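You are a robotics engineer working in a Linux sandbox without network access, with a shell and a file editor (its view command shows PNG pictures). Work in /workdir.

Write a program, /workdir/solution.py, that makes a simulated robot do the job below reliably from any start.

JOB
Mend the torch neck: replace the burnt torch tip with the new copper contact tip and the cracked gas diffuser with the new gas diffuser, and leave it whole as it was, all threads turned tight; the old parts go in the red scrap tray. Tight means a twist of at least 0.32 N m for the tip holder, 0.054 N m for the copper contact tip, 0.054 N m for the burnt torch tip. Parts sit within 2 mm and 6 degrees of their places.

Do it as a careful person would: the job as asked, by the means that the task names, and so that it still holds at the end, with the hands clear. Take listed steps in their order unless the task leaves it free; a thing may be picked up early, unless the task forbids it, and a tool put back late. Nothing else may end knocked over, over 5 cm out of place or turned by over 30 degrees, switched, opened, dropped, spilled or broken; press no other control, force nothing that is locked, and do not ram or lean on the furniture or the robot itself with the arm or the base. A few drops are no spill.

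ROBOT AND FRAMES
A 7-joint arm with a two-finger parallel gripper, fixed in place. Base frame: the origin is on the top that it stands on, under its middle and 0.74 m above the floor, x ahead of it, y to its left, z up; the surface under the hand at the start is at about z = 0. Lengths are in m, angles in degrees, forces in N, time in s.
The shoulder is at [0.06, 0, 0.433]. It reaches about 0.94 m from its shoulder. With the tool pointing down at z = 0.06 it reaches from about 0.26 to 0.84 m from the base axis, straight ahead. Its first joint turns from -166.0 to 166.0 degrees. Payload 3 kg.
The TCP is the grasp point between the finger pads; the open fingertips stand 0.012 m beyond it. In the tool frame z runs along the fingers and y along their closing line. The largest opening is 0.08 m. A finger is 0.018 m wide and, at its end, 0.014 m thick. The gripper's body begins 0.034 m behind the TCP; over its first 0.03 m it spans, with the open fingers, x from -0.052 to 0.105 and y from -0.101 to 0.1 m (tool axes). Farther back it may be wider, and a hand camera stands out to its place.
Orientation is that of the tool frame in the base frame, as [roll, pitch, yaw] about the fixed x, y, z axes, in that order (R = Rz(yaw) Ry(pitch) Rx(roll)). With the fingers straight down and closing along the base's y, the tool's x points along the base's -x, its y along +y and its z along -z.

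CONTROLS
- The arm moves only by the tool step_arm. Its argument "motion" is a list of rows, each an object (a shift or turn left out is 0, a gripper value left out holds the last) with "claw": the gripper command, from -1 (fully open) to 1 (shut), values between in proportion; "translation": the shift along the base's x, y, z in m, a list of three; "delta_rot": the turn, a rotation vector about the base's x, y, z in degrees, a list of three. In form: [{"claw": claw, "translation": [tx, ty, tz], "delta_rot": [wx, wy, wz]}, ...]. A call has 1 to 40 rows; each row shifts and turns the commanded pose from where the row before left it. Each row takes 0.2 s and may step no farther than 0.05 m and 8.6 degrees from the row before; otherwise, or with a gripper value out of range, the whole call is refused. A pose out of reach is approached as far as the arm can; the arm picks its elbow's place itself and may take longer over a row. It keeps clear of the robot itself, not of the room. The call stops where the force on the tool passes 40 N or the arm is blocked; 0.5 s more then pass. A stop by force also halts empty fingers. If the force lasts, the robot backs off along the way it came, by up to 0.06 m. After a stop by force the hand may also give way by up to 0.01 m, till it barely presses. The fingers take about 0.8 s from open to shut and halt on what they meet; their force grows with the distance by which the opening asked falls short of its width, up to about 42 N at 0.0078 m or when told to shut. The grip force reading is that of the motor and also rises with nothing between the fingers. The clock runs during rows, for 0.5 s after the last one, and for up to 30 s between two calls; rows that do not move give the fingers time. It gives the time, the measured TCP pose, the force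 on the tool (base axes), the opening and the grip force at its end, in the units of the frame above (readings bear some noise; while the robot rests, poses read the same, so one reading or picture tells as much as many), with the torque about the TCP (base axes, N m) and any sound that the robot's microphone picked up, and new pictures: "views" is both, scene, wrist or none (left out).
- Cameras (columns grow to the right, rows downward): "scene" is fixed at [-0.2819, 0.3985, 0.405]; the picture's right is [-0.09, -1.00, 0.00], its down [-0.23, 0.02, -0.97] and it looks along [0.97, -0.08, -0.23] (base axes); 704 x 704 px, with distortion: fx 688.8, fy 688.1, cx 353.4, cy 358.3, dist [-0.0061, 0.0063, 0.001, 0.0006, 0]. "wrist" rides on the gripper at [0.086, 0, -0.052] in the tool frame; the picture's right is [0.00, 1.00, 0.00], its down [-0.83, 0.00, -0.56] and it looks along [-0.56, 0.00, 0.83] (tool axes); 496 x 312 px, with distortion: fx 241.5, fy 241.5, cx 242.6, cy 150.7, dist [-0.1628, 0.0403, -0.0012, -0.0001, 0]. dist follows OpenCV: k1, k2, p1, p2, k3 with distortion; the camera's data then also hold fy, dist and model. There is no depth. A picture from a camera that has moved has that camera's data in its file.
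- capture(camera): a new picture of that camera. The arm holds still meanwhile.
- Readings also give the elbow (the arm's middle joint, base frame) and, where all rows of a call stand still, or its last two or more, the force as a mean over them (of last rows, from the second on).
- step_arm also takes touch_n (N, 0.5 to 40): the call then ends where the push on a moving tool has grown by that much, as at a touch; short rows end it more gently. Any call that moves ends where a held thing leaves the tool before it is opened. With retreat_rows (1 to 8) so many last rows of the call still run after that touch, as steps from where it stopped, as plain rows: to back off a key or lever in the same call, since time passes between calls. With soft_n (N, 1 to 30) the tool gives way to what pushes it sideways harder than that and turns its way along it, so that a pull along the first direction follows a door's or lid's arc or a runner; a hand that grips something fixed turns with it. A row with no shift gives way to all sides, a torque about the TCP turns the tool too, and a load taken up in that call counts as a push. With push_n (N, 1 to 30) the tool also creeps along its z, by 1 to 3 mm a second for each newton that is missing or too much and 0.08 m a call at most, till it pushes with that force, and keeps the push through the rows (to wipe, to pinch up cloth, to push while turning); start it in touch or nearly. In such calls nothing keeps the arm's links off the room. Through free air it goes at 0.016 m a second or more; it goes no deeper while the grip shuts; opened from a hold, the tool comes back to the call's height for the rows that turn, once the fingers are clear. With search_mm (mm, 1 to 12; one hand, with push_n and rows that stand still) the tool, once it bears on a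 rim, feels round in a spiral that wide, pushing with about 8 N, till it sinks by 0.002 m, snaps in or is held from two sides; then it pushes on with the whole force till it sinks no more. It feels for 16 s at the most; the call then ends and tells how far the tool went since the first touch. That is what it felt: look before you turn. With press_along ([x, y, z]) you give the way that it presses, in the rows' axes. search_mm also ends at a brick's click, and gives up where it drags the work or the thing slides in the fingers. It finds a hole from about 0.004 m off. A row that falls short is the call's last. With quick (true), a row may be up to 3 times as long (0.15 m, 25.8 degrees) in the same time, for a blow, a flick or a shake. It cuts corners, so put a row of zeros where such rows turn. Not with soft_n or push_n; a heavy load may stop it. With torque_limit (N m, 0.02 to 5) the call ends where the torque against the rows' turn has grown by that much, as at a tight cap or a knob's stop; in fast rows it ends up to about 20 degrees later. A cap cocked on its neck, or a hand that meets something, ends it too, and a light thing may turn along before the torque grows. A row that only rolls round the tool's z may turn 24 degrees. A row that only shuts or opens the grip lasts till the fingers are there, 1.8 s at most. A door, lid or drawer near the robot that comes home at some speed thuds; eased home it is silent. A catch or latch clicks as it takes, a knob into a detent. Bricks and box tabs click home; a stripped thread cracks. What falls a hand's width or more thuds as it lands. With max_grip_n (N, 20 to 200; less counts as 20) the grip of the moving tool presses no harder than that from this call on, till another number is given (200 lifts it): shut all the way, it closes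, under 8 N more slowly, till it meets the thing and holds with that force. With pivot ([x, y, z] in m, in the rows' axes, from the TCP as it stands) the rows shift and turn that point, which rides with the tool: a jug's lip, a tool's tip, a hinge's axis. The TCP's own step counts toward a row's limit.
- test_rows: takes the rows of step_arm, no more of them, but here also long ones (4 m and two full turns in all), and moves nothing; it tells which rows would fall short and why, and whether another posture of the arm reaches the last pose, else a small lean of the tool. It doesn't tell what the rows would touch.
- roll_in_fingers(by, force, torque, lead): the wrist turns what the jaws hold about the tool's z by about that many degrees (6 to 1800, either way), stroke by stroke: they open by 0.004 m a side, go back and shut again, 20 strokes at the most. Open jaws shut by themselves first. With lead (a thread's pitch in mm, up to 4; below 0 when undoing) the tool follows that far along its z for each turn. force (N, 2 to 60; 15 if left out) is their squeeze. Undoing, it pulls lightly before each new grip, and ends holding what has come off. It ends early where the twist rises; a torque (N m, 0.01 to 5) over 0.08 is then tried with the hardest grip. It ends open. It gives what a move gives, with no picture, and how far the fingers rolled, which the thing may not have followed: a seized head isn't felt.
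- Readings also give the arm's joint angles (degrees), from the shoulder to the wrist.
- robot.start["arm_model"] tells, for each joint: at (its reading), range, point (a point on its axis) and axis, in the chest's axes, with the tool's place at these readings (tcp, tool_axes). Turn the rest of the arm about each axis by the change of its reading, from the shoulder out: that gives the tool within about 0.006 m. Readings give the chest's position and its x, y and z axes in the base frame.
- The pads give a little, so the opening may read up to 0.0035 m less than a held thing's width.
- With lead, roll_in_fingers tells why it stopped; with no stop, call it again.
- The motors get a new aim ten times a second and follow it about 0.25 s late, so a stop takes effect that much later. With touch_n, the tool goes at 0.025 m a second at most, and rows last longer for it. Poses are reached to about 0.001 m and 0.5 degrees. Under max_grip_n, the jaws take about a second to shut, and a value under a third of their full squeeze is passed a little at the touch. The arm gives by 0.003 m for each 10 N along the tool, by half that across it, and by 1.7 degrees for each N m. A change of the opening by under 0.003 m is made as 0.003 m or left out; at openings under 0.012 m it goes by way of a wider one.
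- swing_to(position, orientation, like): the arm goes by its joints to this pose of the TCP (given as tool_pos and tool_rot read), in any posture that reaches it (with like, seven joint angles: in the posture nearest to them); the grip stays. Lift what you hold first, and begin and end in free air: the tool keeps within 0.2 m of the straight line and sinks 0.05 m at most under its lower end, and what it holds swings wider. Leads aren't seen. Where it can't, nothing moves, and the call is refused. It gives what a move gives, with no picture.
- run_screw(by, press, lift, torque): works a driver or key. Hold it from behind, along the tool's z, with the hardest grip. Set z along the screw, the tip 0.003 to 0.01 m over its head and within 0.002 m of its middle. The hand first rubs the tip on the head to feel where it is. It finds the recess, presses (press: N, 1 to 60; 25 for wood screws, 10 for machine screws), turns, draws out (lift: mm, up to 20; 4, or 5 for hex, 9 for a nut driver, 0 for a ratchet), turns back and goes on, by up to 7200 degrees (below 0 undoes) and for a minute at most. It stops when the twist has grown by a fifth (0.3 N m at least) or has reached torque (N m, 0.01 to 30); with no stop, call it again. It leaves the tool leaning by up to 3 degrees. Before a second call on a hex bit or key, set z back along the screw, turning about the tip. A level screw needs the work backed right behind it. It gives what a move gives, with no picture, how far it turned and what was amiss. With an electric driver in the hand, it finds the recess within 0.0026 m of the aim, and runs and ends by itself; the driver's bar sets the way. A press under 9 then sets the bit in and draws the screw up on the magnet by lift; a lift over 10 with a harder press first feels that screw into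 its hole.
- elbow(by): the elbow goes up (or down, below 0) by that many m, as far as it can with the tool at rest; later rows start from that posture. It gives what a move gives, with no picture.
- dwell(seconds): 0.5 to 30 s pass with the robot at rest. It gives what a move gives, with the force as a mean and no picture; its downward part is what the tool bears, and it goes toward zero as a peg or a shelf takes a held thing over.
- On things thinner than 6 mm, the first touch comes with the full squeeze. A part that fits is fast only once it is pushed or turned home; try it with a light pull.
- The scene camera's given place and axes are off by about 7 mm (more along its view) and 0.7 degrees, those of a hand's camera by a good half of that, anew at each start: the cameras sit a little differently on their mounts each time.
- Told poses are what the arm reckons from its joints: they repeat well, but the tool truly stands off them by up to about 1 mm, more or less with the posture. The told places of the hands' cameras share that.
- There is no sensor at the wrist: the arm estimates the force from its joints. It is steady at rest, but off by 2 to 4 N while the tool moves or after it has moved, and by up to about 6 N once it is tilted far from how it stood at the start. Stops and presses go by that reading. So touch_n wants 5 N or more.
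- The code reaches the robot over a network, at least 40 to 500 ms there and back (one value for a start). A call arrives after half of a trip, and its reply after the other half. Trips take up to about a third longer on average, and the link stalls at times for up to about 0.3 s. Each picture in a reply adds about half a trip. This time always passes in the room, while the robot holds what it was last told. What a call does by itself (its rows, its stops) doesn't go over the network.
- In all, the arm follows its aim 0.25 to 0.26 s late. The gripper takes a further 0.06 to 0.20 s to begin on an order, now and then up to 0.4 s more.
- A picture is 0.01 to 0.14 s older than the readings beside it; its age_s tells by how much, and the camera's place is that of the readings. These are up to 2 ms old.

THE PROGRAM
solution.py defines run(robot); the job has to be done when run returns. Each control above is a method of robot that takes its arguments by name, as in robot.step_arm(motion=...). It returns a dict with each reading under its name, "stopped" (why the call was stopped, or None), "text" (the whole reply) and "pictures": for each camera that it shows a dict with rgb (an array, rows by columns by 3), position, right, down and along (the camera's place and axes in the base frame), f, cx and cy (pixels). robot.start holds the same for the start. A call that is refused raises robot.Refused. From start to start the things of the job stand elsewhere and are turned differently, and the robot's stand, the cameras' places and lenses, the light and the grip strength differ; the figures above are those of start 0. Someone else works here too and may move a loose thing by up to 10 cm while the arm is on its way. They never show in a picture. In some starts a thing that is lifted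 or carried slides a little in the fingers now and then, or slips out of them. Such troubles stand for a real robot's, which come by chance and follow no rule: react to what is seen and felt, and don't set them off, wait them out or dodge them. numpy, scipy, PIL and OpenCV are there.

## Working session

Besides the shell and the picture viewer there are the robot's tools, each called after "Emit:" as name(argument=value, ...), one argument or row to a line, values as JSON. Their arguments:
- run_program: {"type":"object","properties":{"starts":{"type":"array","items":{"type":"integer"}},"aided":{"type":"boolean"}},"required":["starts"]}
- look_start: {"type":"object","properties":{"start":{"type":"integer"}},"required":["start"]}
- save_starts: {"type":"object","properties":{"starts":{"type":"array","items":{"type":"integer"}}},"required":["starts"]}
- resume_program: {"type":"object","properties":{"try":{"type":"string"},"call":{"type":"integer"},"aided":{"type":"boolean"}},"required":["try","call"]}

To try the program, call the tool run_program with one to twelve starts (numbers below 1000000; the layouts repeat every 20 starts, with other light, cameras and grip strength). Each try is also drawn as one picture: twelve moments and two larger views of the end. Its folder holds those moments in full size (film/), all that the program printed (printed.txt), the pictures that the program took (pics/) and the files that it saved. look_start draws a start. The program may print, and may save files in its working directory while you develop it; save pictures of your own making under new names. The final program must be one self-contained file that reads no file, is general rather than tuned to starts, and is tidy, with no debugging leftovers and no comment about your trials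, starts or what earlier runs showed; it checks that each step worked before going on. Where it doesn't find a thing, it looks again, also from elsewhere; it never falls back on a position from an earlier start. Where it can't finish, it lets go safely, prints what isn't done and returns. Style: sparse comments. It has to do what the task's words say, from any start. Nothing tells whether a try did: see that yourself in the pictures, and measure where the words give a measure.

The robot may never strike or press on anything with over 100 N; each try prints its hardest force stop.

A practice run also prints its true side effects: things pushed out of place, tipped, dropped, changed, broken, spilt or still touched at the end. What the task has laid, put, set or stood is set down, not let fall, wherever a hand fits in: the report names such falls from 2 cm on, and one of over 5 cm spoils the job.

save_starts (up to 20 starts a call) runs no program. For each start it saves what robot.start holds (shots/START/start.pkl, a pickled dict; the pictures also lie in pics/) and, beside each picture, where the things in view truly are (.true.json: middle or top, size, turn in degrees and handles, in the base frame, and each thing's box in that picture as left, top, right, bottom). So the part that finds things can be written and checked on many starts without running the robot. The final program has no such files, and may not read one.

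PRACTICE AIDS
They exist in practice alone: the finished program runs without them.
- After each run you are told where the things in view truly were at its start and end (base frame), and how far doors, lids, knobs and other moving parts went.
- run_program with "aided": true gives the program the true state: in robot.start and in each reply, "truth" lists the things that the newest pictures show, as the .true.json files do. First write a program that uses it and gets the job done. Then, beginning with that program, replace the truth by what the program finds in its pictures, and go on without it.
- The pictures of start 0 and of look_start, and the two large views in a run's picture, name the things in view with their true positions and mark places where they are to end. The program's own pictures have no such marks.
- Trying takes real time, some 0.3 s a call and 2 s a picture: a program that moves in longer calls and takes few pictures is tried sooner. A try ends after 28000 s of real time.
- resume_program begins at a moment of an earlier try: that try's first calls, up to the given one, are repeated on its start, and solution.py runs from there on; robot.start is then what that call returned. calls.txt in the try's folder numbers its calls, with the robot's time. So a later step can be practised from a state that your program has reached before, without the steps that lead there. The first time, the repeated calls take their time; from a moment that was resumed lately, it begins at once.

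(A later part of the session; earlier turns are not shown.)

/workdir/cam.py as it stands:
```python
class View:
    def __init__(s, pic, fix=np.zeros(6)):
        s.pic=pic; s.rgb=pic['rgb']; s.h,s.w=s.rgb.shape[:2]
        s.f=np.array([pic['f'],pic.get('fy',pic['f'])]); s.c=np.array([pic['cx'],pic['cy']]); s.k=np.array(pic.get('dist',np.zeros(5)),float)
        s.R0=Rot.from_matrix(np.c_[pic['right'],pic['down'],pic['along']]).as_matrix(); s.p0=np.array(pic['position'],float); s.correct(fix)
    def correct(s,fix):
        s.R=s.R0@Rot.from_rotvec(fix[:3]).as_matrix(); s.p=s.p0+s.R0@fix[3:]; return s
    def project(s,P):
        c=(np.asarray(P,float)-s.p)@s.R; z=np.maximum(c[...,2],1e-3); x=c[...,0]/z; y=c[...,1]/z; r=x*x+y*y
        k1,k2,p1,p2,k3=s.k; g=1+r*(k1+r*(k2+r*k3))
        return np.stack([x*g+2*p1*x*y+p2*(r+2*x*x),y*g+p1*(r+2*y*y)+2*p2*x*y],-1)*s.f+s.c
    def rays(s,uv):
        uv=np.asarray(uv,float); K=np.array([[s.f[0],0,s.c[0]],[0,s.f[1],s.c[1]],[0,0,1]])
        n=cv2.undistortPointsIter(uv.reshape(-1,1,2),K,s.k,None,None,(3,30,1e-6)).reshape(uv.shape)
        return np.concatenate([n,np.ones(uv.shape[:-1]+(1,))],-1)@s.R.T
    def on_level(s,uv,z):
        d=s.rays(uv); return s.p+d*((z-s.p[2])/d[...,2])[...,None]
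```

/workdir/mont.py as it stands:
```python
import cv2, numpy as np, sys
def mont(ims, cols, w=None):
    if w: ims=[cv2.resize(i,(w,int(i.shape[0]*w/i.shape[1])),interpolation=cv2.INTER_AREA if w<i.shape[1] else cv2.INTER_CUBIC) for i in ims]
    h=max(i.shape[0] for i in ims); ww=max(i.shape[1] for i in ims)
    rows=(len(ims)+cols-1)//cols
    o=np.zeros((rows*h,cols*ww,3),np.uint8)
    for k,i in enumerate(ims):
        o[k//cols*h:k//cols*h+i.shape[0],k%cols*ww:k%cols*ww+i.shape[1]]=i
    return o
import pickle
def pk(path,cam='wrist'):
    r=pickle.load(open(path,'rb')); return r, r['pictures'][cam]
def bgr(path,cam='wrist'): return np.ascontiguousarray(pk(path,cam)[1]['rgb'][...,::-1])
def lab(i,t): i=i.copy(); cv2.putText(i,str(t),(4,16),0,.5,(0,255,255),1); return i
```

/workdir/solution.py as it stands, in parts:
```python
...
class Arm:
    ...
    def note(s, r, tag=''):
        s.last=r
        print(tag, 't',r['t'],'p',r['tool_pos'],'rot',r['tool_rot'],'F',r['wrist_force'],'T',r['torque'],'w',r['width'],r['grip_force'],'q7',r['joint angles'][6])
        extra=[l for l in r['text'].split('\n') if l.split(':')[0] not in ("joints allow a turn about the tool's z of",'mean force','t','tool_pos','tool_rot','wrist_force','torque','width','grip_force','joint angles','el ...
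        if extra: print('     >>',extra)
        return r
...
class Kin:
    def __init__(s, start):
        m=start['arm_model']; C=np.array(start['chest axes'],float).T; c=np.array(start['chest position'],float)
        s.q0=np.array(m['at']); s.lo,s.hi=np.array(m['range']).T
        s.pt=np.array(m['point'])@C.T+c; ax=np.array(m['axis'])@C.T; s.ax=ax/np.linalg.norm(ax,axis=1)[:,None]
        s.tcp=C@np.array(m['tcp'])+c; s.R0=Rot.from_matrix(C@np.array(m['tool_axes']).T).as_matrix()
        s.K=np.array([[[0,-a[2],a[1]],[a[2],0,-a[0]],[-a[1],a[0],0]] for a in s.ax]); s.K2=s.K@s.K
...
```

View /workdir/v/a.png

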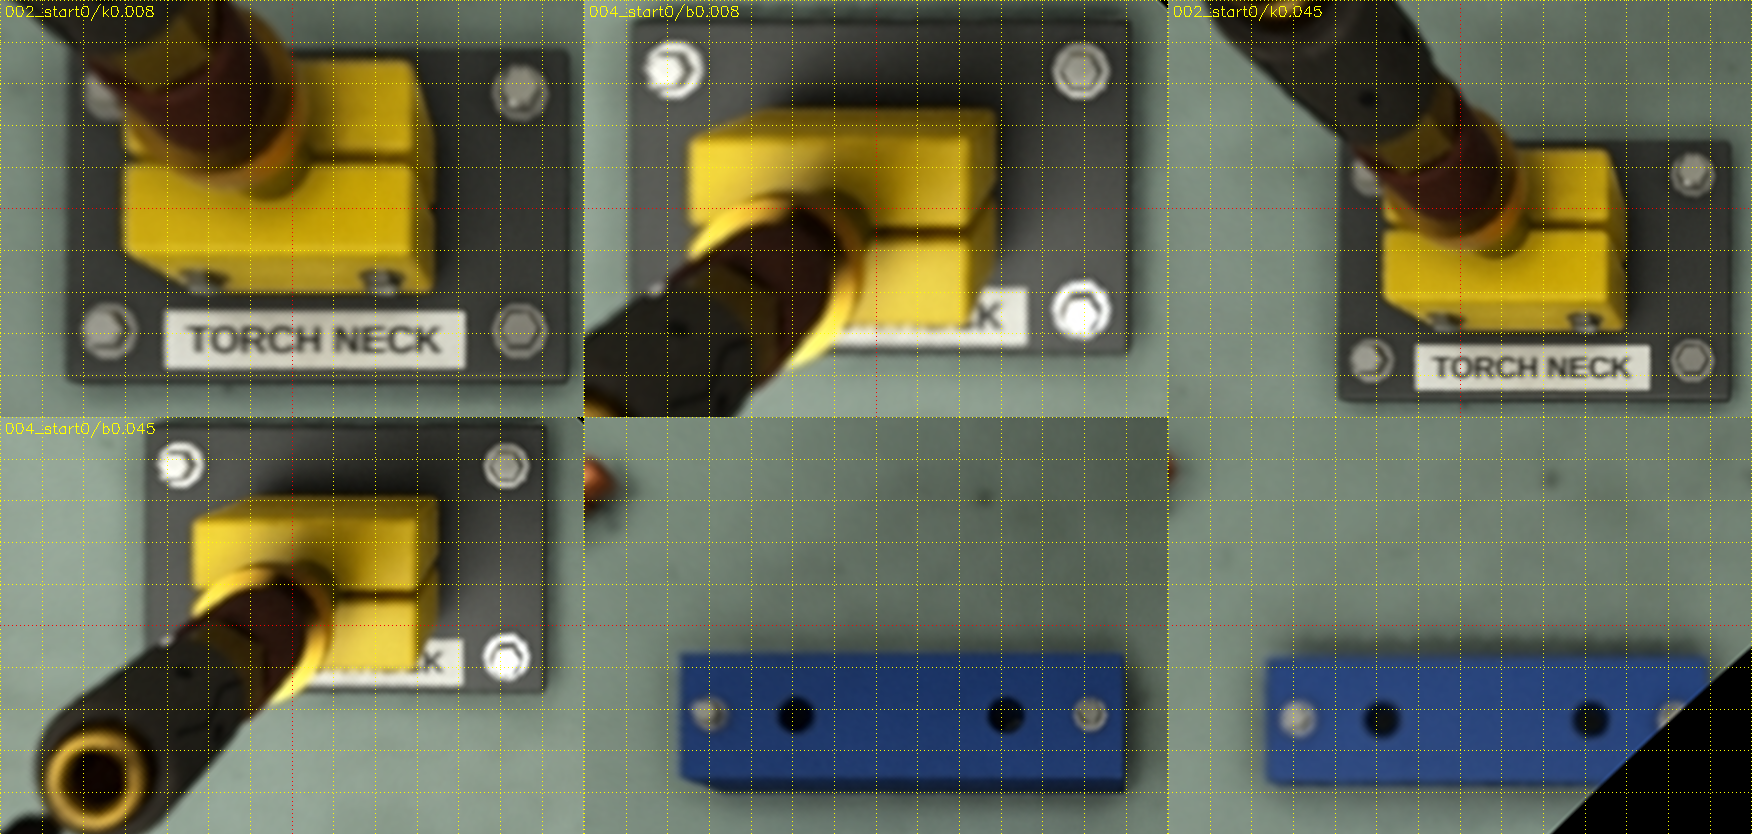

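```bash
cd /workdir
python3 - <<'E'
exec(open('/workdir/dv.py').read())
for s in (2,12,5,7):
    v=View(pickle.load(open(f'shots/{s}/start.pkl','rb'))['pictures']['scene'])
    pts={2:[(103,61),(0,108)],12:[(148,407),(1348-1200,407)],5:[(207,588-429),(130,611-429)],7:[(253,948-858),(228,975-858),(68,915-858)]}[s]
    print(s,[np.round(v.on_level(np.array([u*704/600,w*704/600+200]),0.1),3) for u,w in pts])
E
mkdir -p src; cat > src/a_geom.py <<'E'
"""Mend the torch neck: swap the contact tip and the gas diffuser, then press the nozzle back on."""
import itertools

import cv2
import numpy as np
from scipy.optimize import least_squares
from scipy.spatial.transform import Rotation

UP = np.array([0.0, 0.0, 1.0])
FINGER_END = 0.012


class Failed(Exception):
    """A step could not be done."""


class Dropped(Exception):
    """The held part left the fingers."""


# ---------------------------------------------------------------- geometry

def norm(v):
    return np.linalg.norm(v, axis=-1)


def unit(v):
    return np.asarray(v, float) / norm(v)[..., None]


def turn(vector):
    return Rotation.from_rotvec(vector, degrees=True).as_matrix()


def turn_between(a, b):
    return Rotation.from_matrix(b @ np.swapaxes(a, -1, -2)).as_rotvec(degrees=True)


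def heading(angle):
    a = np.radians(angle)
    return np.stack([np.cos(a), np.sin(a), 0 * a], -1)


def bearing(v):
    return np.degrees(np.arctan2(v[..., 1], v[..., 0]))


def wrap(angle):
    return (angle + 180) % 360 - 180


def at_height(p, z):
    return np.array([p[0], p[1], z])


def grid(*axes):
    return np.array(list(itertools.product(*axes)), float)


def axes_along(z):
    """A frame whose third axis is z."""
    x = unit(np.cross(UP if abs(z[2]) < 0.9 else [0, 1, 0], z))
    return np.column_stack([x, np.cross(z, x), z])


def tool_axes(yaw, pitch=0.0, roll=0.0):
    """Fingers down with the camera's side toward yaw; pitch raises the camera's side."""
    return turn(yaw * UP) @ turn([180, 0, 0]) @ turn([0, pitch, 0]) @ turn([roll, 0, 0])


def yaw_and_lean(axes):
    side = np.cross(-UP, axes[:, 2])
    lean = side / max(norm(side), 1e-9) * np.degrees(np.arctan2(norm(side), -axes[2, 2]))
    return np.array([bearing((turn(-lean) @ axes)[:, 0]), lean[0], lean[1]])


def from_yaw_and_lean(values):
    values = np.atleast_2d(values)
    lean = np.column_stack([values[:, 1:], np.zeros(len(values))])
    return turn(lean) @ turn(values[:, :1] * UP) @ turn([180, 0, 0])


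class Solid:
    """A box (three half sizes) or a cylinder along its third axis (radius, half length)."""

    def __init__(self, centre, half, axes=np.eye(3)):
        self.centre, self.half, self.axes = np.array(centre, float), np.array(half, float), axes
        extent = self.half if len(half) == 3 else self.half[[0, 0, 1]]
        self.corners = self.centre + (grid(*[(-1, 1)] * 3) * extent) @ axes.T
        self.low, self.high = self.corners.min(0), self.corners.max(0)

    def distance(self, points):
        local = np.abs((points - self.centre) @ self.axes)
        if len(self.half) == 2:
            local = np.stack([np.hypot(local[..., 0], local[..., 1]), local[..., 2]], -1)
        out = local - self.half
        return norm(np.maximum(out, 0)) + np.minimum(out.max(-1), 0)


def post(place, radius, bottom, top):
    return Solid(at_height(place, (bottom + top) / 2), (radius, (top - bottom) / 2))


def clearance(balls, solids, far=0.03):
    """For each set of balls (x, y, z, radius), the least gap to the solids, capped at far."""
    gaps = np.full(balls.shape[:-1], far)
    lowest = balls[..., 2] - balls[..., 3] - far
    for solid in solids:
        near = lowest < solid.high[2]
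        some = balls[near]
        reach = some[:, 3:] + far
        close = ((some[:, :2] > solid.low[:2] - reach) & (some[:, :2] < solid.high[:2] + reach)).all(1)
        near[near] = close
        gaps[near] = np.minimum(gaps[near], solid.distance(some[close, :3]) - some[close, 3])
    return gaps.min(-1)


def carried(balls, places, axes):
    """Balls given in the tool's frame, at each of the tool's poses."""
    centres = places[:, None] + balls[:, :3] @ np.swapaxes(axes, 1, 2)
    return np.concatenate([centres, np.broadcast_to(balls[:, 3:], centres.shape[:2] + (1,))], 2)


def finger_balls(opening):
    slices = [(0.012, 0, 0.014), (0.006, 0, 0.014), (0, 0, 0.014), (-0.008, 0, 0.016),
              (-0.016, 0.002, 0.021), (-0.025, 0.004, 0.027)]
    return np.array([(x, side * (opening / 2 + y), z, 0) for z, inner, outer in slices for side in (-1, 1)
                     for x in np.linspace(-0.009, 0.009, 4) for y in np.linspace(inner, outer, 3)])


def hand_balls():
    span = np.linspace(-0.091, 0.091, 19)
    body = [(side * x, y, z, 0.01) for side in (-1, 1) for y in span
            for x, z in ((0.003, -0.044), (0.011, -0.044), (0.014, -0.058), (0.018, -0.074), (0.022, -0.09))]
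    box = grid((-0.034, -0.046), (-0.024, -0.012, 0, 0.012, 0.024), (-0.051, -0.065, -0.08, -0.095), (0.007,))
    camera = grid((-0.01, 0, 0.01), (-0.01, 0, 0.01), (-0.022, -0.013, -0.004), (0.008,))
    camera[:, :3] = camera[:, :3] @ turn([0, -34, 0]).T + [0.086, 0, -0.052]
    bracket = np.linspace([0.035, 0, -0.1, 0.012], [0.085, 0, -0.07, 0.012], 6)
    wrist = [(0, 0, -0.125, 0.05), (0, 0, -0.17, 0.058), (0, 0, -0.21, 0.062), (0, 0, -0.235, 0.055),
             (0, 0.065, -0.125, 0.032), (0, -0.065, -0.125, 0.032)]
    return np.vstack([body, box, camera, bracket, wrist])


HAND = hand_balls()
BENCH = Solid((0, 0, -0.5), (3, 3, 0.5))
PEDESTAL = Solid((0, 0, 0.05), (0.2, 0.17, 0.055))


class Kinematics:
    def __init__(self, start):
        model = start["arm_model"]
        chest, origin = np.array(start["chest axes"], float).T, np.array(start["chest position"], float)
        self.rest = np.array(model["at"], float)
        self.low, self.high = np.array(model["range"], float).T
        self.points = np.array(model["point"]) @ chest.T + origin
        self.axes = unit(np.array(model["axis"]) @ chest.T)
        self.tcp = chest @ model["tcp"] + origin
        self.tool = Rotation.from_matrix(chest @ np.array(model["tool_axes"]).T).as_matrix()
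        self.skew = np.cross(np.eye(3), self.axes[:, None])

    def forward(self, joints):
        angles = np.radians(joints - self.rest)[..., None, None]
        turns = np.eye(3) + np.sin(angles) * self.skew + (1 - np.cos(angles)) * (self.skew @ self.skew)
        frame, shift = np.tile(np.eye(3), (len(joints), 1, 1)), np.zeros((len(joints), 3))
        points, axes = np.empty((2, len(joints), 7, 3))
        for i in range(7):
            points[:, i], axes[:, i] = frame @ self.points[i] + shift, frame @ self.axes[i]
            frame = frame @ turns[:, i]
            shift = points[:, i] - frame @ self.points[i]
        return frame @ self.tcp + shift, frame @ self.tool, points, axes

    def solve(self, places, axes, joints, rounds):
        """Least-motion inverse kinematics; also tells which poses are reached with room to spare."""
        for _ in range(rounds):
            tcp, tool, points, hinges = self.forward(joints)
            error = np.hstack([places - tcp, 0.3 * np.radians(turn_between(tool, axes))])
            rates = np.concatenate([np.cross(hinges, tcp[:, None] - points), 0.3 * hinges], 2)
            square = np.swapaxes(rates, 1, 2) @ rates + 1e-5 * np.eye(6)
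            step = np.degrees(rates @ np.linalg.solve(square, error[..., None]))[..., 0]
            joints = joints + step * np.minimum(1, 15 / (np.abs(step).max(1, keepdims=True) + 1e-9))
        inside = ((joints > self.low + 3) & (joints < self.high - 3)).all(1)
        return joints, inside & (joints[:, 3] > 42) & (norm(error) < 0.002)

    def posture(self, places, axes):
        """The plain elbow-up posture for each pose."""
        way = bearing(places - self.points[0])
        seeds = np.tile([0.0, 30, 0, 125, 0, 25, 0], (len(places), 1))
        seeds[:, 0] = way
        middle = (self.low[6] + self.high[6]) / 2
        yaws = np.array([yaw_and_lean(a)[0] for a in axes])
        seeds[:, 6] = middle + wrap(way - yaws + 180 - middle)
        return self.solve(places, axes, seeds, 20)

    def link_balls(self, joints):
        _, _, points, axes = self.forward(joints)
        elbow, wrist, across = points[:, 3], points[:, 4], axes[:, 5]
        centres = [wrist + (elbow - wrist) * u + across * side
                   for u in (0, 0.2, 0.4, 0.6, 0.8) for side in (-0.06, 0, 0.06)]
        return np.concatenate([np.stack(centres, 1), np.full((len(joints), len(centres), 1), 0.06)], 2)

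E
cat > src/b_arm.py <<'E'

# ---------------------------------------------------------------- motion

class Arm:
    def __init__(self, robot):
        self.robot = robot
        self.model = Kinematics(robot.start)
        self.solids = {"bench": [BENCH], "pedestal": [PEDESTAL]}
        self.claw = -1.0
        self.load = np.zeros((0, 4))
        self.read(robot.start, 1.0)

    def read(self, reply, trust):
        """Takes a reply in; trust is how far the commanded pose is taken to be the measured one."""
        self.reply = reply
        self.place = np.array(reply["tool_pos"], float)
        self.axes = Rotation.from_euler("xyz", reply["tool_rot"], degrees=True).as_matrix()
        self.joints = np.array(reply["joint angles"], float)
        self.force = np.array(reply.get("mean force", reply["wrist_force"]), float)
        self.width = reply["width"]
        if trust == 1 or reply["stopped"]:
            self.aim, self.aim_axes = self.place, self.axes
        else:
            self.aim = self.aim + trust * (self.place - self.aim)
            self.aim_axes = turn(trust * turn_between(self.aim_axes, self.axes)) @ self.aim_axes
        if self.holding and (self.width < 0.003 or "left the tool" in (reply["stopped"] or "")):
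            self.load = np.zeros((0, 4))
            raise Dropped
        return reply

    @property
    def holding(self):
        return len(self.load) > 0

    def obstacles(self, ignore=()):
        return [solid for name, group in self.solids.items() if name not in ignore for solid in group]

    def send(self, places, axes, trust=0.4, **options):
        """Passes through the poses, a row for each; returns why it stopped, if it did."""
        for first in range(0, len(places), 40):
            rows = []
            for place, frame in zip(places[first:first + 40], axes[first:first + 40]):
                rows.append({"claw": self.claw, "translation": (place - self.aim).tolist(),
                             "delta_rot": turn_between(self.aim_axes, frame).tolist()})
                self.aim, self.aim_axes = place, frame
            if self.read(self.robot.step_arm(motion=rows, **options), trust)["stopped"]:
                return self.reply["stopped"]
        return None

    def stay(self, rows=3, **options):
        return self.send([self.aim] * rows, [self.aim_axes] * rows, trust=0, **options)

    def line(self, place, axes=None, step=0.01, **options):
        swing = np.zeros(3) if axes is None else turn_between(self.aim_axes, axes)
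        count = int(max(1, np.ceil(norm(place - self.aim) / step - 1e-6), np.ceil(norm(swing) / 6)))
        share = np.arange(1, count + 1)[:, None] / count
        return self.send(self.aim + share * (place - self.aim), turn(share * swing) @ self.aim_axes, **options)

    def move(self, place, axes=None, step=0.01):
        stopped = self.line(place, axes, step)
        if stopped or norm(self.place - place) > 0.005:
            raise Failed(f"the hand did not get where it was sent ({stopped or 'it fell short'})")

    def settle(self, place, axes, within=0.0004):
        for _ in range(5):
            if norm(self.place - place) < within and norm(turn_between(self.axes, axes)) < 0.7:
                break
            self.line(self.aim + 0.7 * (place - self.place),
                      turn(0.5 * turn_between(self.axes, axes)) @ self.aim_axes, trust=0)
        self.aim, self.aim_axes = self.place, self.axes

    def open_to(self, opening):
        self.load = np.zeros((0, 4))
        self.claw = float(np.clip(1 - opening / 0.04, -1, 1))
        self.stay(2)

    def shut(self, force):
        self.claw = 1.0
        self.stay(4, max_grip_n=force)
        return self.width

    def gaps(self, places, axes, joints, ignore=()):
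        balls = carried(np.vstack([HAND, finger_balls(self.width), self.load]), places, axes)
        return clearance(np.concatenate([balls, self.model.link_balls(joints)], 1), self.obstacles(ignore))

    def paths(self, place, axes):
        """Ways to a pose, the low and short ones first."""
        begin, end = yaw_and_lean(self.aim_axes), yaw_and_lean(axes)
        spin = wrap(end[0] - begin[0])
        stride = 0.03 if self.holding else 0.04
        top = max(self.aim[2], place[2])
        middle = (self.aim + place) / 2
        aside = np.cross(UP, heading(bearing(place - self.aim)))
        bends = [0 * UP, 0.1 * aside, -0.1 * aside]
        for level, bend, way in itertools.product(
                [None, top] + [z for z in (0.12, 0.18, 0.24, 0.32, 0.4) if z > top + 0.01],
                bends, (spin, spin - 360 * np.sign(spin))):
            end[0] = begin[0] + way
            if level is None:
                corners = [(self.aim, 0), (middle + bend, 0.5), (place, 1)]
            else:
                corners = [(self.aim, 0), (at_height(self.aim, level), 0), (at_height(middle + bend, level), 0.5),
                           (at_height(place, level), 1), (place, 1)]
            states = []
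            for (p, u), (q, v) in zip(corners, corners[1:]):
                count = int(np.ceil(max(norm(q - p) / stride, (v - u) * (abs(way) + norm((end - begin)[1:])) / 8)))
                states += list(np.linspace([*p, *(begin + u * (end - begin))],
                                           [*q, *(begin + v * (end - begin))], count + 1)[1:])
            yield np.array(states or [[*place, *end]])

    def route(self, place, axes, then=()):
        """A clear way to the pose, after which the poses in then are within reach too; or None."""
        paths = sorted(self.paths(place, axes), key=len)
        rows = len(paths[-1])
        states = np.array([np.vstack([p, np.tile(p[-1], (rows - len(p), 1))]) for p in paths])
        joints, good = np.tile(self.joints, (len(paths), 1)), np.ones(len(paths), bool)
        track = []
        for state in np.swapaxes(states, 0, 1):
            joints, reached = self.model.solve(state[:, :3], from_yaw_and_lean(state[:, 3:]), joints, 3)
            good &= reached | (len(track) < 2)
            track.append(joints)
            if not good.any():
                return None
        for later_place, later_axes in then:
            joints, reached = self.model.solve(later_place, later_axes, joints, 8)
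            good &= reached
        here = self.gaps(self.aim[None], self.aim_axes[None], self.joints[None])[0]
        for i in np.flatnonzero(good):
            places, frames = paths[i][:, :3], from_yaw_and_lean(paths[i][:, 3:])
            way = np.array(track)[:len(places), i]
            gaps = self.gaps(places, frames, way)
            needed = np.minimum(0.016, np.minimum(here + 0.15 * norm(places - self.aim),
                                                  gaps[-1] + 0.15 * norm(places - place)) - 0.001)
            if gaps[-1] < 0.002 or (gaps < needed).any():
                continue
            halves = (places[1:] + places[:-1]) / 2
            between = from_yaw_and_lean((paths[i][1:, 3:] + paths[i][:-1, 3:]) / 2) if len(halves) else None
            if between is None or (self.gaps(halves, between, (way[1:] + way[:-1]) / 2)
                                   >= np.minimum(needed[1:], needed[:-1])).all():
                return places, frames
        return None

    def go(self, place, axes, then=()):
        """Travels to the pose by a clear way; False if there is none."""
        way = self.route(place, axes, then)
        if way is None:
            return False
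        stopped = self.send(*way)
        if stopped or norm(self.place - place) > 0.006:
            raise Failed(f"the arm was held up on its way ({stopped or 'it fell short'})")
        return True

E
cat > src/dbg.py <<'E'

import pickle, time
def tr(r,*names):
    for t in r.get('truth',[]):
        if any(n in t['name'] for n in names): print('   TRUE',t['name'],t.get('centre'),t['yaw'],t.get('tilt'))
_read=Arm.read
def read(self,r,trust):
    skip=("joints allow a turn about the tool's z of",'mean force','t','tool_pos','tool_rot','wrist_force','torque','width','grip_force','joint angles','elbow','chest position','chest axes','stops so far')
    extra=[l[:150] for l in r['text'].split('\n') if l.split(':')[0] not in skip]
    print('  . t',r['t'],r['tool_pos'],r['tool_rot'],'F',r['wrist_force'],'w',r['width'],'q',[round(q) for q in r['joint angles']],*extra)
    return _read(self,r,trust)
Arm.read=read
E
cat > e1.py <<'E'
def leaflet_solid(c,yaw):
    A=turn(yaw*UP); L=A@turn([-28,0,0])
    return Solid(at_height(c,0)+A@[0,-0.0965,0]+L@[0,0.055,0.15],(0.218,0.063,0.158),L)
def run(robot):
    a=Arm(robot); T={}; out={}
    def upd(r):
        for t in r.get('truth',[]): T[t['name']]=t
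    def shot(n):
        r=robot.capture(camera='wrist'); upd(r); out[n]=(r['pictures']['wrist'],a.place,a.axes,a.width,r['truth'])
    upd(robot.start)
    N=at_height(T['copper torch nozzle']['centre'],0.14); az=bearing(N-[0.06,0,0])
    if a.place[2]<0.35: a.move(at_height(a.place,0.36),step=0.03)
    a.solids['low']=[Solid((0,0,0),(3,3,0.28))]
    for k,(d,p) in enumerate(((-0.04,12),(0.06,30),(0.16,40))):
        print(a.go(at_height(N+d*heading(az),0.36),tool_axes(az,p))); shot('s%d'%k)
    del a.solids['low']
    a.solids['leaflet']=[leaflet_solid(T['torch leaflet']['centre'],T['torch leaflet']['yaw'])]
    A=turn(T['copper torch nozzle']['yaw']*UP)
    a.solids['torch']=[post(N,0.014,0,0.14),Solid(at_height(N,0.02),(0.028,0.023,0.02),A),Solid(at_height(N,0.004),(0.06,0.04,0.009),A)]
    a.solids['tray']=[Solid(at_height(T['scrap']['top'],0.015),(0.075,0.055,0.015),A)]
    a.solids['rack']=[Solid(at_height(N,0.01)+A@[0.2,-0.02,0],(0.053,0.015,0.01),A)]
    k=0
    for yaw,off,pitch in ((0,(0,0.05,-0.11),0),(0,(0,0,-0.03),0),(90,(0,0,-0.03),0),(90,(0,-0.06,-0.1),0),(135,(0.03,0,-0.04),25),(180,(0,0,-0.03),0),(180,(-0.04,0.06,-0.1),0),(270,(0,-0.05,-0.11),0),(270,(0,0,-0.03),0),(225,(0,0,-0.04),-20)):
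        R=tool_axes(az+yaw,pitch); ok=a.go(N+R@off,R); print('cal',k,ok)
        if ok: shot('c%d'%k)
        k+=1
    for name,key in (('copper contact tip','t'),('new gas diffuser','d')):
        if name not in T: print('missing',name); continue
        c=np.array(T[name]['centre']); k=0
        for yaw,dist in ((0,0.2),(0,0.13),(90,0.14),(180,0.14),(-90,0.14)):
            for pitch,extra in ((15,0),(0,0),(30,0),(15,0.08),(15,0.14)):
                R=tool_axes(bearing(c)+yaw,pitch); p=c-R@(np.array([0.086,0,-0.052])+(dist+extra)*np.array([-0.56,0,0.83]))
                j,ok=a.model.posture(p[None],R[None])
                if ok[0] and a.gaps(p[None],R[None],j)[0]>0.012 and a.go(p,R):
                    shot(key+str(k)); break
            else: print('no view',key,k)
            k+=1
    a.move(a.place+0.03*UP)
    pickle.dump((out,T,robot.start),open('data.pkl','wb'))
E
cat src/a_geom.py src/b_arm.py src/dbg.py e1.py > solution.py
```

```text
2 [array([0.153, 0.204, 0.1  ]), array([0.151, 0.027, 0.1  ])]
12 [array([ 0.146, -0.126,  0.1  ]), array([ 0.146, -0.126,  0.1  ])]
5 [array([0.136, 0.242, 0.1  ]), array([0.209, 0.072, 0.1  ])]
7 [array([0.124, 0.22 , 0.1  ]), array([0.255, 0.131, 0.1  ]), array([-0.245, -0.123,  0.1  ])]
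```

Emit:
run_program(
  starts=[18],
  aided=true,
)

```text
start 18: the program ran to its end; ended at 91 s after 47 calls; force stops 0; side effects: none; picture: runs/010_start18/film.png
truly, at the start (base frame, m): new gas diffuser middle [0.512, 0.219, 0.01], turned -11.0 degrees; copper contact tip middle [0.606, 0.127, 0.014], turned 171.0 degrees; copper torch nozzle middle [0.6, 0.1, 0.101], turned 180.0 degrees; scrap top [0.81, 0.11, 0.004], turned 180.0 degrees; torch leaflet middle [0.619, -0.171, 0.133], turned -176.0 degrees
truly, at the end (base frame, m): new gas diffuser middle [0.512, 0.219, 0.01], turned -11.0 degrees; copper contact tip middle [0.606, 0.127, 0.014], turned 171.0 degrees; scrap top [0.81, 0.11, 0.004], turned 180.0 degrees; red scrap tray middle [0.81, 0.11, 0.015], turned 180.0 degrees; torch leaflet middle [0.619, -0.171, 0.133], turned -176.0 degrees
.6002, 0.0997, 0.1705] [179.9, -0.1, 10.3] F [-1.8, -1.3, 1.2] w 0.0799 q [18, 26, -7, 127, 6, 27, -184]
cal 1 True
  . t 22.3 [0.5999, 0.1005, 0.1697] [179.7, 0.1, 100.4] F [-1.6, -1.2, 0.6] w 0.0799 q [66, 44, -53, 123, 55, 42, 54]
cal 2 True
  . t 24.3 [0.5406, 0.0887, 0.2399] [-179.9, -0.1, 100.6] F [-0.5, -1.8, 0.2] w 0.0799 q [84, 30, -71, 137, 45, 42, 58]
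cal 3 True
  . t 27.4 [0.5922, 0.1061, 0.1893] [180.0, -24.9, 145.6] F [-1.2, 0.7, 0.2] w 0.0799 q [48, 40, -45, 111, 46, 70, 11]
cal 4 True
  . t 30.6 [0.6, 0.1002, 0.1698] [-179.9, -0.1, -169.3] F [-0.6, -1.6, -0.4] w 0.0799 q [54, 36, -42, 124, 42, 35, -28]
cal 5 True
  . t 32.5 [0.6284, 0.1659, 0.2396] [-179.9, -0.2, -169.4] F [-1.5, -1.2, 0.3] w 0.0799 q [62, 33, -47, 116, 34, 46, -16]
cal 6 True
  . t 36.1 [0.6487, 0.1092, 0.249] [180.0, 0.1, -79.5] F [-0.2, 0.2, 1.0] w 0.0799 q [42, 27, -33, 116, 21, 43, -104]
cal 7 True
  . t 38.1 [0.6001, 0.0989, 0.1702] [-179.9, 0.1, -79.7] F [-1.2, -0.6, 1.2] w 0.0799 q [40, 30, -27, 126, 27, 30, -108]
cal 8 True
  . t 41.2 [0.5919, 0.0887, 0.1781] [-179.9, 19.9, -124.3] F [0.1, 0.4, 0.5] w 0.0799 q [28, 24, -17, 131, 65, 22, -102]
cal 9 True
  . t 46.8 [0.6324, 0.1332, 0.1281] [-179.9, 0.0, 11.8] F [-1.5, -0.7, -0.2] w 0.0799 q [25, 37, -12, 117, 15, 28, -189]
  . t 48.4 [0.624, 0.1312, 0.1975] [179.9, -15.0, 11.9] F [-0.9, 0.6, -0.2] w 0.0799 q [25, 24, -10, 131, 16, 11, -190]
  . t 57.6 [0.6053, 0.1311, 0.1497] [179.9, -14.9, 101.7] F [-0.7, -0.9, 0.0] w 0.0799 q [54, 42, -44, 118, 64, 49, 44]
  . t 61.8 [0.5837, 0.1238, 0.2073] [179.9, -14.9, -168.1] F [-2.0, 0.4, 0.1] w 0.0799 q [55, 34, -44, 116, 28, 57, -18]
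  . t 65.9 [0.6073, 0.1253, 0.1503] [-179.9, -15.2, -78.2] F [-1.4, -1.5, 2.1] w 0.0799 q [50, 36, -33, 123, 8, 28, -87]
  . t 70.4 [0.5078, 0.2177, 0.1274] [-179.9, -15.0, 23.1] F [-1.2, -1.5, 0.2] w 0.0799 q [27, 28, -5, 143, -21, -6, -159]
  . t 72.0 [0.4872, 0.2082, 0.0611] [-179.9, -15.0, 23.0] F [-1.4, -1.0, 0.9] w 0.0799 q [32, 40, -10, 141, -20, -17, -157]
  . t 80.8 [0.5206, 0.1975, 0.0681] [-179.8, -15.0, 113.0] F [-2.5, -0.4, -0.1] w 0.0799 q [46, 41, -21, 125, 65, 32, 36]
  . t 84.8 [0.5334, 0.2285, 0.0694] [179.8, -14.9, -156.6] F [-1.7, -1.6, 1.5] w 0.0799 q [47, 44, -20, 115, 25, 40, -15]
  . t 88.8 [0.5028, 0.2408, 0.0698] [-179.8, -15.0, -66.7] F [-1.7, -2.0, 0.0] w 0.0799 q [53, 40, -20, 130, -8, 16, -69]
  . t 90.4 [0.5022, 0.2406, 0.1001] [-179.8, -15.0, -66.9] F [-1.7, -1.6, 0.7] w 0.0799 q [54, 35, -21, 132, -9, 19, -69]
```

```bash
cd /workdir; sed -i 's/PEDESTAL = Solid((0, 0, 0.05), (0.2, 0.17, 0.055))/PEDESTAL = Solid((-0.065, 0, 0.05), (0.235, 0.23, 0.055))/' src/a_geom.py
python3 - <<'E'
s=open('src/dbg.py').read()
s=s.replace("import pickle, time\n","""import pickle, time, builtins
_log=open('log.txt','w',buffering=1)
def log(*a): builtins.print(*a,file=_log)
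""").replace("print('   TRUE'","log('   TRUE'").replace("print('  . t'","log('  . t'")
open('src/dbg.py','w').write(s)
s=open('e1.py').read().replace('print(','log(')
s=s.replace("    k=0\n    for yaw,off","    k=0\n    for yaw,off").replace("        if ok: shot('c%d'%k)","        if ok and abs(a.joints[2])>25:\n            a.read(robot.elbow(by=0.1),1)\n        if ok: shot('c%d'%k)")
open('e1.py','w').write(s)
E
cat src/a_geom.py src/b_arm.py src/dbg.py e1.py > solution.py
```

```text
(no output)
```

Emit:
run_program(
  starts=[1,2,3,4,5,6,7,8,9,10],
  aided=true,
)

```text
start 1: the program ran to its end; ended at 94 s after 49 calls; force stops 0; side effects: none; picture: runs/011_start1/film.png
truly, at the start (base frame, m): new gas diffuser middle [0.751, -0.052, 0.01], turned -90.0 degrees; copper contact tip middle [0.647, 0.083, 0.014], turned -47.0 degrees; copper torch nozzle middle [0.6, 0.1, 0.101], turned 0.0 degrees; burnt torch tip middle [0.6, 0.1, 0.119], turned 0.0 degrees; scrap top [0.39, 0.09, 0.004], turned 0.0 degrees; torch leaflet middle [0.56, 0.388, 0.133], turned 0.0 degrees; red scrap tray middle [0.39, 0.09, 0.015], turned 0.0 degrees
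truly, at the end (base frame, m): new gas diffuser middle [0.7, -0.052, 0.01], turned -78.0 degrees; copper contact tip middle [0.647, 0.083, 0.014], turned -47.0 degrees; copper torch nozzle middle [0.6, 0.1, 0.101], turned 0.0 degrees; red scrap tray middle [0.39, 0.09, 0.015], turned 0.0 degrees

start 2: the program ran to its end; ended at 102 s after 50 calls; force stops 0; side effects: none; picture: runs/011_start2/film.png
truly, at the start (base frame, m): new gas diffuser middle [0.43, 0.607, 0.01], turned -55.0 degrees; copper contact tip middle [0.502, 0.455, 0.006], turned 14.0 degrees; copper torch nozzle middle [0.353, 0.495, 0.101], turned 45.0 degrees; burnt torch tip middle [0.353, 0.495, 0.119], turned 45.0 degrees; scrap top [0.212, 0.339, 0.004], turned 45.0 degrees; red scrap tray middle [0.212, 0.339, 0.015], turned 45.0 degrees; torch leaflet middle [0.113, 0.694, 0.133], turned 49.0 degrees
truly, at the end (base frame, m): new gas diffuser middle [0.43, 0.607, 0.01], turned -55.0 degrees; copper contact tip middle [0.502, 0.455, 0.006], turned 14.0 degrees; copper torch nozzle middle [0.353, 0.495, 0.101], turned 45.0 degrees; burnt torch tip middle [0.353, 0.495, 0.119], turned 45.0 degrees; scrap top [0.212, 0.339, 0.004], turned 45.0 degrees; torch leaflet middle [0.113, 0.694, 0.133], turned 49.0 degrees; red scrap tray middle [0.212, 0.339, 0.015], turned 45.0 degrees

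start 3: the program ran to its end; ended at 108 s after 52 calls; force stops 0; side effects: none; picture: runs/011_start3/film.png
truly, at the start (base frame, m): new gas diffuser middle [0.66, 0.126, 0.01], turned -106.0 degrees; copper contact tip middle [0.736, 0.335, 0.006], turned 48.0 degrees; copper torch nozzle middle [0.55, 0.1, 0.101], turned 0.0 degrees; burnt torch tip middle [0.55, 0.1, 0.119], turned 0.0 degrees; scrap top [0.34, 0.09, 0.004], turned 0.0 degrees; torch leaflet middle [0.437, 0.302, 0.133], turned 9.0 degrees; red scrap tray middle [0.34, 0.09, 0.015], turned 0.0 degrees
truly, at the end (base frame, m): new gas diffuser middle [0.66, 0.126, 0.01], turned -106.0 degrees; copper contact tip middle [0.736, 0.335, 0.006], turned 48.0 degrees; copper torch nozzle middle [0.55, 0.1, 0.101], turned 0.0 degrees; scrap top [0.34, 0.09, 0.004], turned 0.0 degrees; torch leaflet middle [0.437, 0.302, 0.133], turned 9.0 degrees; red scrap tray middle [0.34, 0.09, 0.015], turned 0.0 degrees

start 4: the program ran to its end; ended at 93 s after 48 calls; force stops 0; side effects: none; picture: runs/011_start4/film.png
truly, at the start (base frame, m): new gas diffuser middle [0.746, 0.023, 0.01], turned -164.0 degrees; copper contact tip middle [0.792, 0.284, 0.006], turned 98.0 degrees; copper torch nozzle middle [0.55, 0.15, 0.101], turned 0.0 degrees; scrap top [0.34, 0.14, 0.004], turned 0.0 degrees; red scrap tray middle [0.34, 0.14, 0.015], turned 0.0 degrees; torch leaflet middle [0.521, 0.352, 0.133], turned 5.0 degrees
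truly, at the end (base frame, m): new gas diffuser middle [0.746, 0.023, 0.01], turned -164.0 degrees; copper contact tip middle [0.792, 0.284, 0.006], turned 98.0 degrees; copper torch nozzle middle [0.55, 0.15, 0.101], turned 0.0 degrees; scrap top [0.34, 0.14, 0.004], turned 0.0 degrees; torch leaflet middle [0.521, 0.352, 0.133], turned 5.0 degrees; red scrap tray middle [0.34, 0.14, 0.015], turned 0.0 degrees

start 5: the program ran to its end; ended at 90 s after 49 calls; force stops 0; side effects: none; picture: runs/011_start5/film.png
truly, at the start (base frame, m): new gas diffuser middle [0.602, 0.168, 0.01], turned 14.0 degrees; copper contact tip middle [0.723, 0.327, 0.006], turned -103.0 degrees; copper torch nozzle middle [0.5, 0.2, 0.101], turned 0.0 degrees; burnt torch tip middle [0.5, 0.2, 0.119], turned 0.0 degrees; scrap top [0.29, 0.19, 0.004], turned 0.0 degrees; red scrap tray middle [0.29, 0.19, 0.015], turned 0.0 degrees
truly, at the end (base frame, m): new gas diffuser middle [0.602, 0.168, 0.01], turned 14.0 degrees; copper contact tip middle [0.723, 0.327, 0.006], turned -103.0 degrees; copper torch nozzle middle [0.5, 0.2, 0.101], turned 0.0 degrees; scrap top [0.29, 0.19, 0.004], turned 0.0 degrees; red scrap tray middle [0.29, 0.19, 0.015], turned 0.0 degrees; torch leaflet middle [0.364, 0.434, 0.133], turned 10.0 degrees

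start 6: the program ran to its end; ended at 114 s after 49 calls; force stops 0; side effects: none; picture: runs/011_start6/film.png
truly, at the start (base frame, m): new gas diffuser middle [0.516, 0.095, 0.01], turned 15.0 degrees; copper contact tip middle [0.651, 0.225, 0.006], turned -120.0 degrees; copper torch nozzle middle [0.566, 0.283, 0.101], turned -135.0 degrees; scrap top [0.707, 0.438, 0.004], turned -135.0 degrees
truly, at the end (base frame, m): new gas diffuser middle [0.516, 0.095, 0.01], turned 15.0 degrees; copper contact tip middle [0.651, 0.225, 0.006], turned -120.0 degrees; copper torch nozzle middle [0.566, 0.283, 0.101], turned -135.0 degrees; scrap top [0.707, 0.438, 0.004], turned -135.0 degrees; torch leaflet middle [0.696, 0.021, 0.133], turned -143.0 degrees; red scrap tray middle [0.707, 0.438, 0.015], turned -135.0 degrees

start 7: the program ran to its end; ended at 88 s after 51 calls; force stops 0; side effects: none; picture: runs/011_start7/film.png
truly, at the start (base frame, m): new gas diffuser middle [0.746, 0.221, 0.01], turned 9.0 degrees; copper contact tip middle [0.44, 0.229, 0.006], turned 36.0 degrees; copper torch nozzle middle [0.6, 0.15, 0.101], turned 0.0 degrees; scrap top [0.39, 0.14, 0.004], turned 0.0 degrees
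truly, at the end (base frame, m): new gas diffuser middle [0.746, 0.221, 0.01], turned 9.0 degrees; copper contact tip middle [0.44, 0.229, 0.006], turned 36.0 degrees; copper torch nozzle middle [0.6, 0.15, 0.101], turned 0.0 degrees; scrap top [0.39, 0.14, 0.004], turned 0.0 degrees; torch leaflet middle [0.706, 0.408, 0.133], turned 7.0 degrees; red scrap tray middle [0.39, 0.14, 0.015], turned 0.0 degrees

start 8: the program ran to its end; ended at 95 s after 50 calls; force stops 0; side effects: none; picture: runs/011_start8/film.png
truly, at the start (base frame, m): new gas diffuser middle [0.366, 0.268, 0.01], turned 31.0 degrees; copper contact tip middle [0.418, 0.557, 0.006], turned -20.0 degrees; copper torch nozzle middle [0.424, 0.353, 0.101], turned -135.0 degrees; scrap top [0.566, 0.509, 0.004], turned -135.0 degrees
truly, at the end (base frame, m): new gas diffuser middle [0.366, 0.268, 0.01], turned 31.0 degrees; copper contact tip middle [0.418, 0.557, 0.006], turned -20.0 degrees; copper torch nozzle middle [0.424, 0.353, 0.101], turned -135.0 degrees; burnt torch tip middle [0.424, 0.353, 0.119], turned -135.0 degrees; scrap top [0.566, 0.509, 0.004], turned -135.0 degrees; torch leaflet middle [0.528, 0.167, 0.133], turned -146.0 degrees; red scrap tray middle [0.566, 0.509, 0.015], turned -135.0 degrees

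start 9: the program ran to its end; ended at 97 s after 49 calls; force stops 0; side effects: none; picture: runs/011_start9/film.png
truly, at the start (base frame, m): new gas diffuser middle [0.582, 0.573, 0.01], turned -89.0 degrees; copper contact tip middle [0.27, 0.589, 0.006], turned 176.0 degrees; copper torch nozzle middle [0.353, 0.495, 0.101], turned 45.0 degrees; scrap top [0.212, 0.339, 0.004], turned 45.0 degrees; torch leaflet middle [0.058, 0.601, 0.133], turned 52.0 degrees
truly, at the end (base frame, m): new gas diffuser middle [0.582, 0.573, 0.01], turned -89.0 degrees; copper contact tip middle [0.27, 0.589, 0.006], turned 176.0 degrees; copper torch nozzle middle [0.353, 0.495, 0.101], turned 45.0 degrees; scrap top [0.212, 0.339, 0.004], turned 45.0 degrees; red scrap tray middle [0.212, 0.339, 0.015], turned 45.0 degrees

start 10: the program ran to its end; ended at 97 s after 49 calls; force stops 0; side effects: none; picture: runs/011_start10/film.png
truly, at the start (base frame, m): new gas diffuser middle [0.734, 0.131, 0.01], turned -143.0 degrees; copper contact tip middle [0.593, -0.122, 0.006], turned 114.0 degrees; copper torch nozzle middle [0.6, 0.05, 0.101], turned 0.0 degrees; scrap top [0.39, 0.04, 0.004], turned 0.0 degrees; torch leaflet middle [0.605, 0.317, 0.133], turned -17.0 degrees
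truly, at the end (base frame, m): new gas diffuser middle [0.734, 0.131, 0.01], turned -143.0 degrees; copper contact tip middle [0.593, -0.122, 0.006], turned 114.0 degrees; copper torch nozzle middle [0.6, 0.05, 0.101], turned 0.0 degrees; scrap top [0.39, 0.04, 0.004], turned 0.0 degrees; torch leaflet middle [0.605, 0.317, 0.133], turned -17.0 degrees; red scrap tray middle [0.39, 0.04, 0.015], turned 0.0 degrees
```

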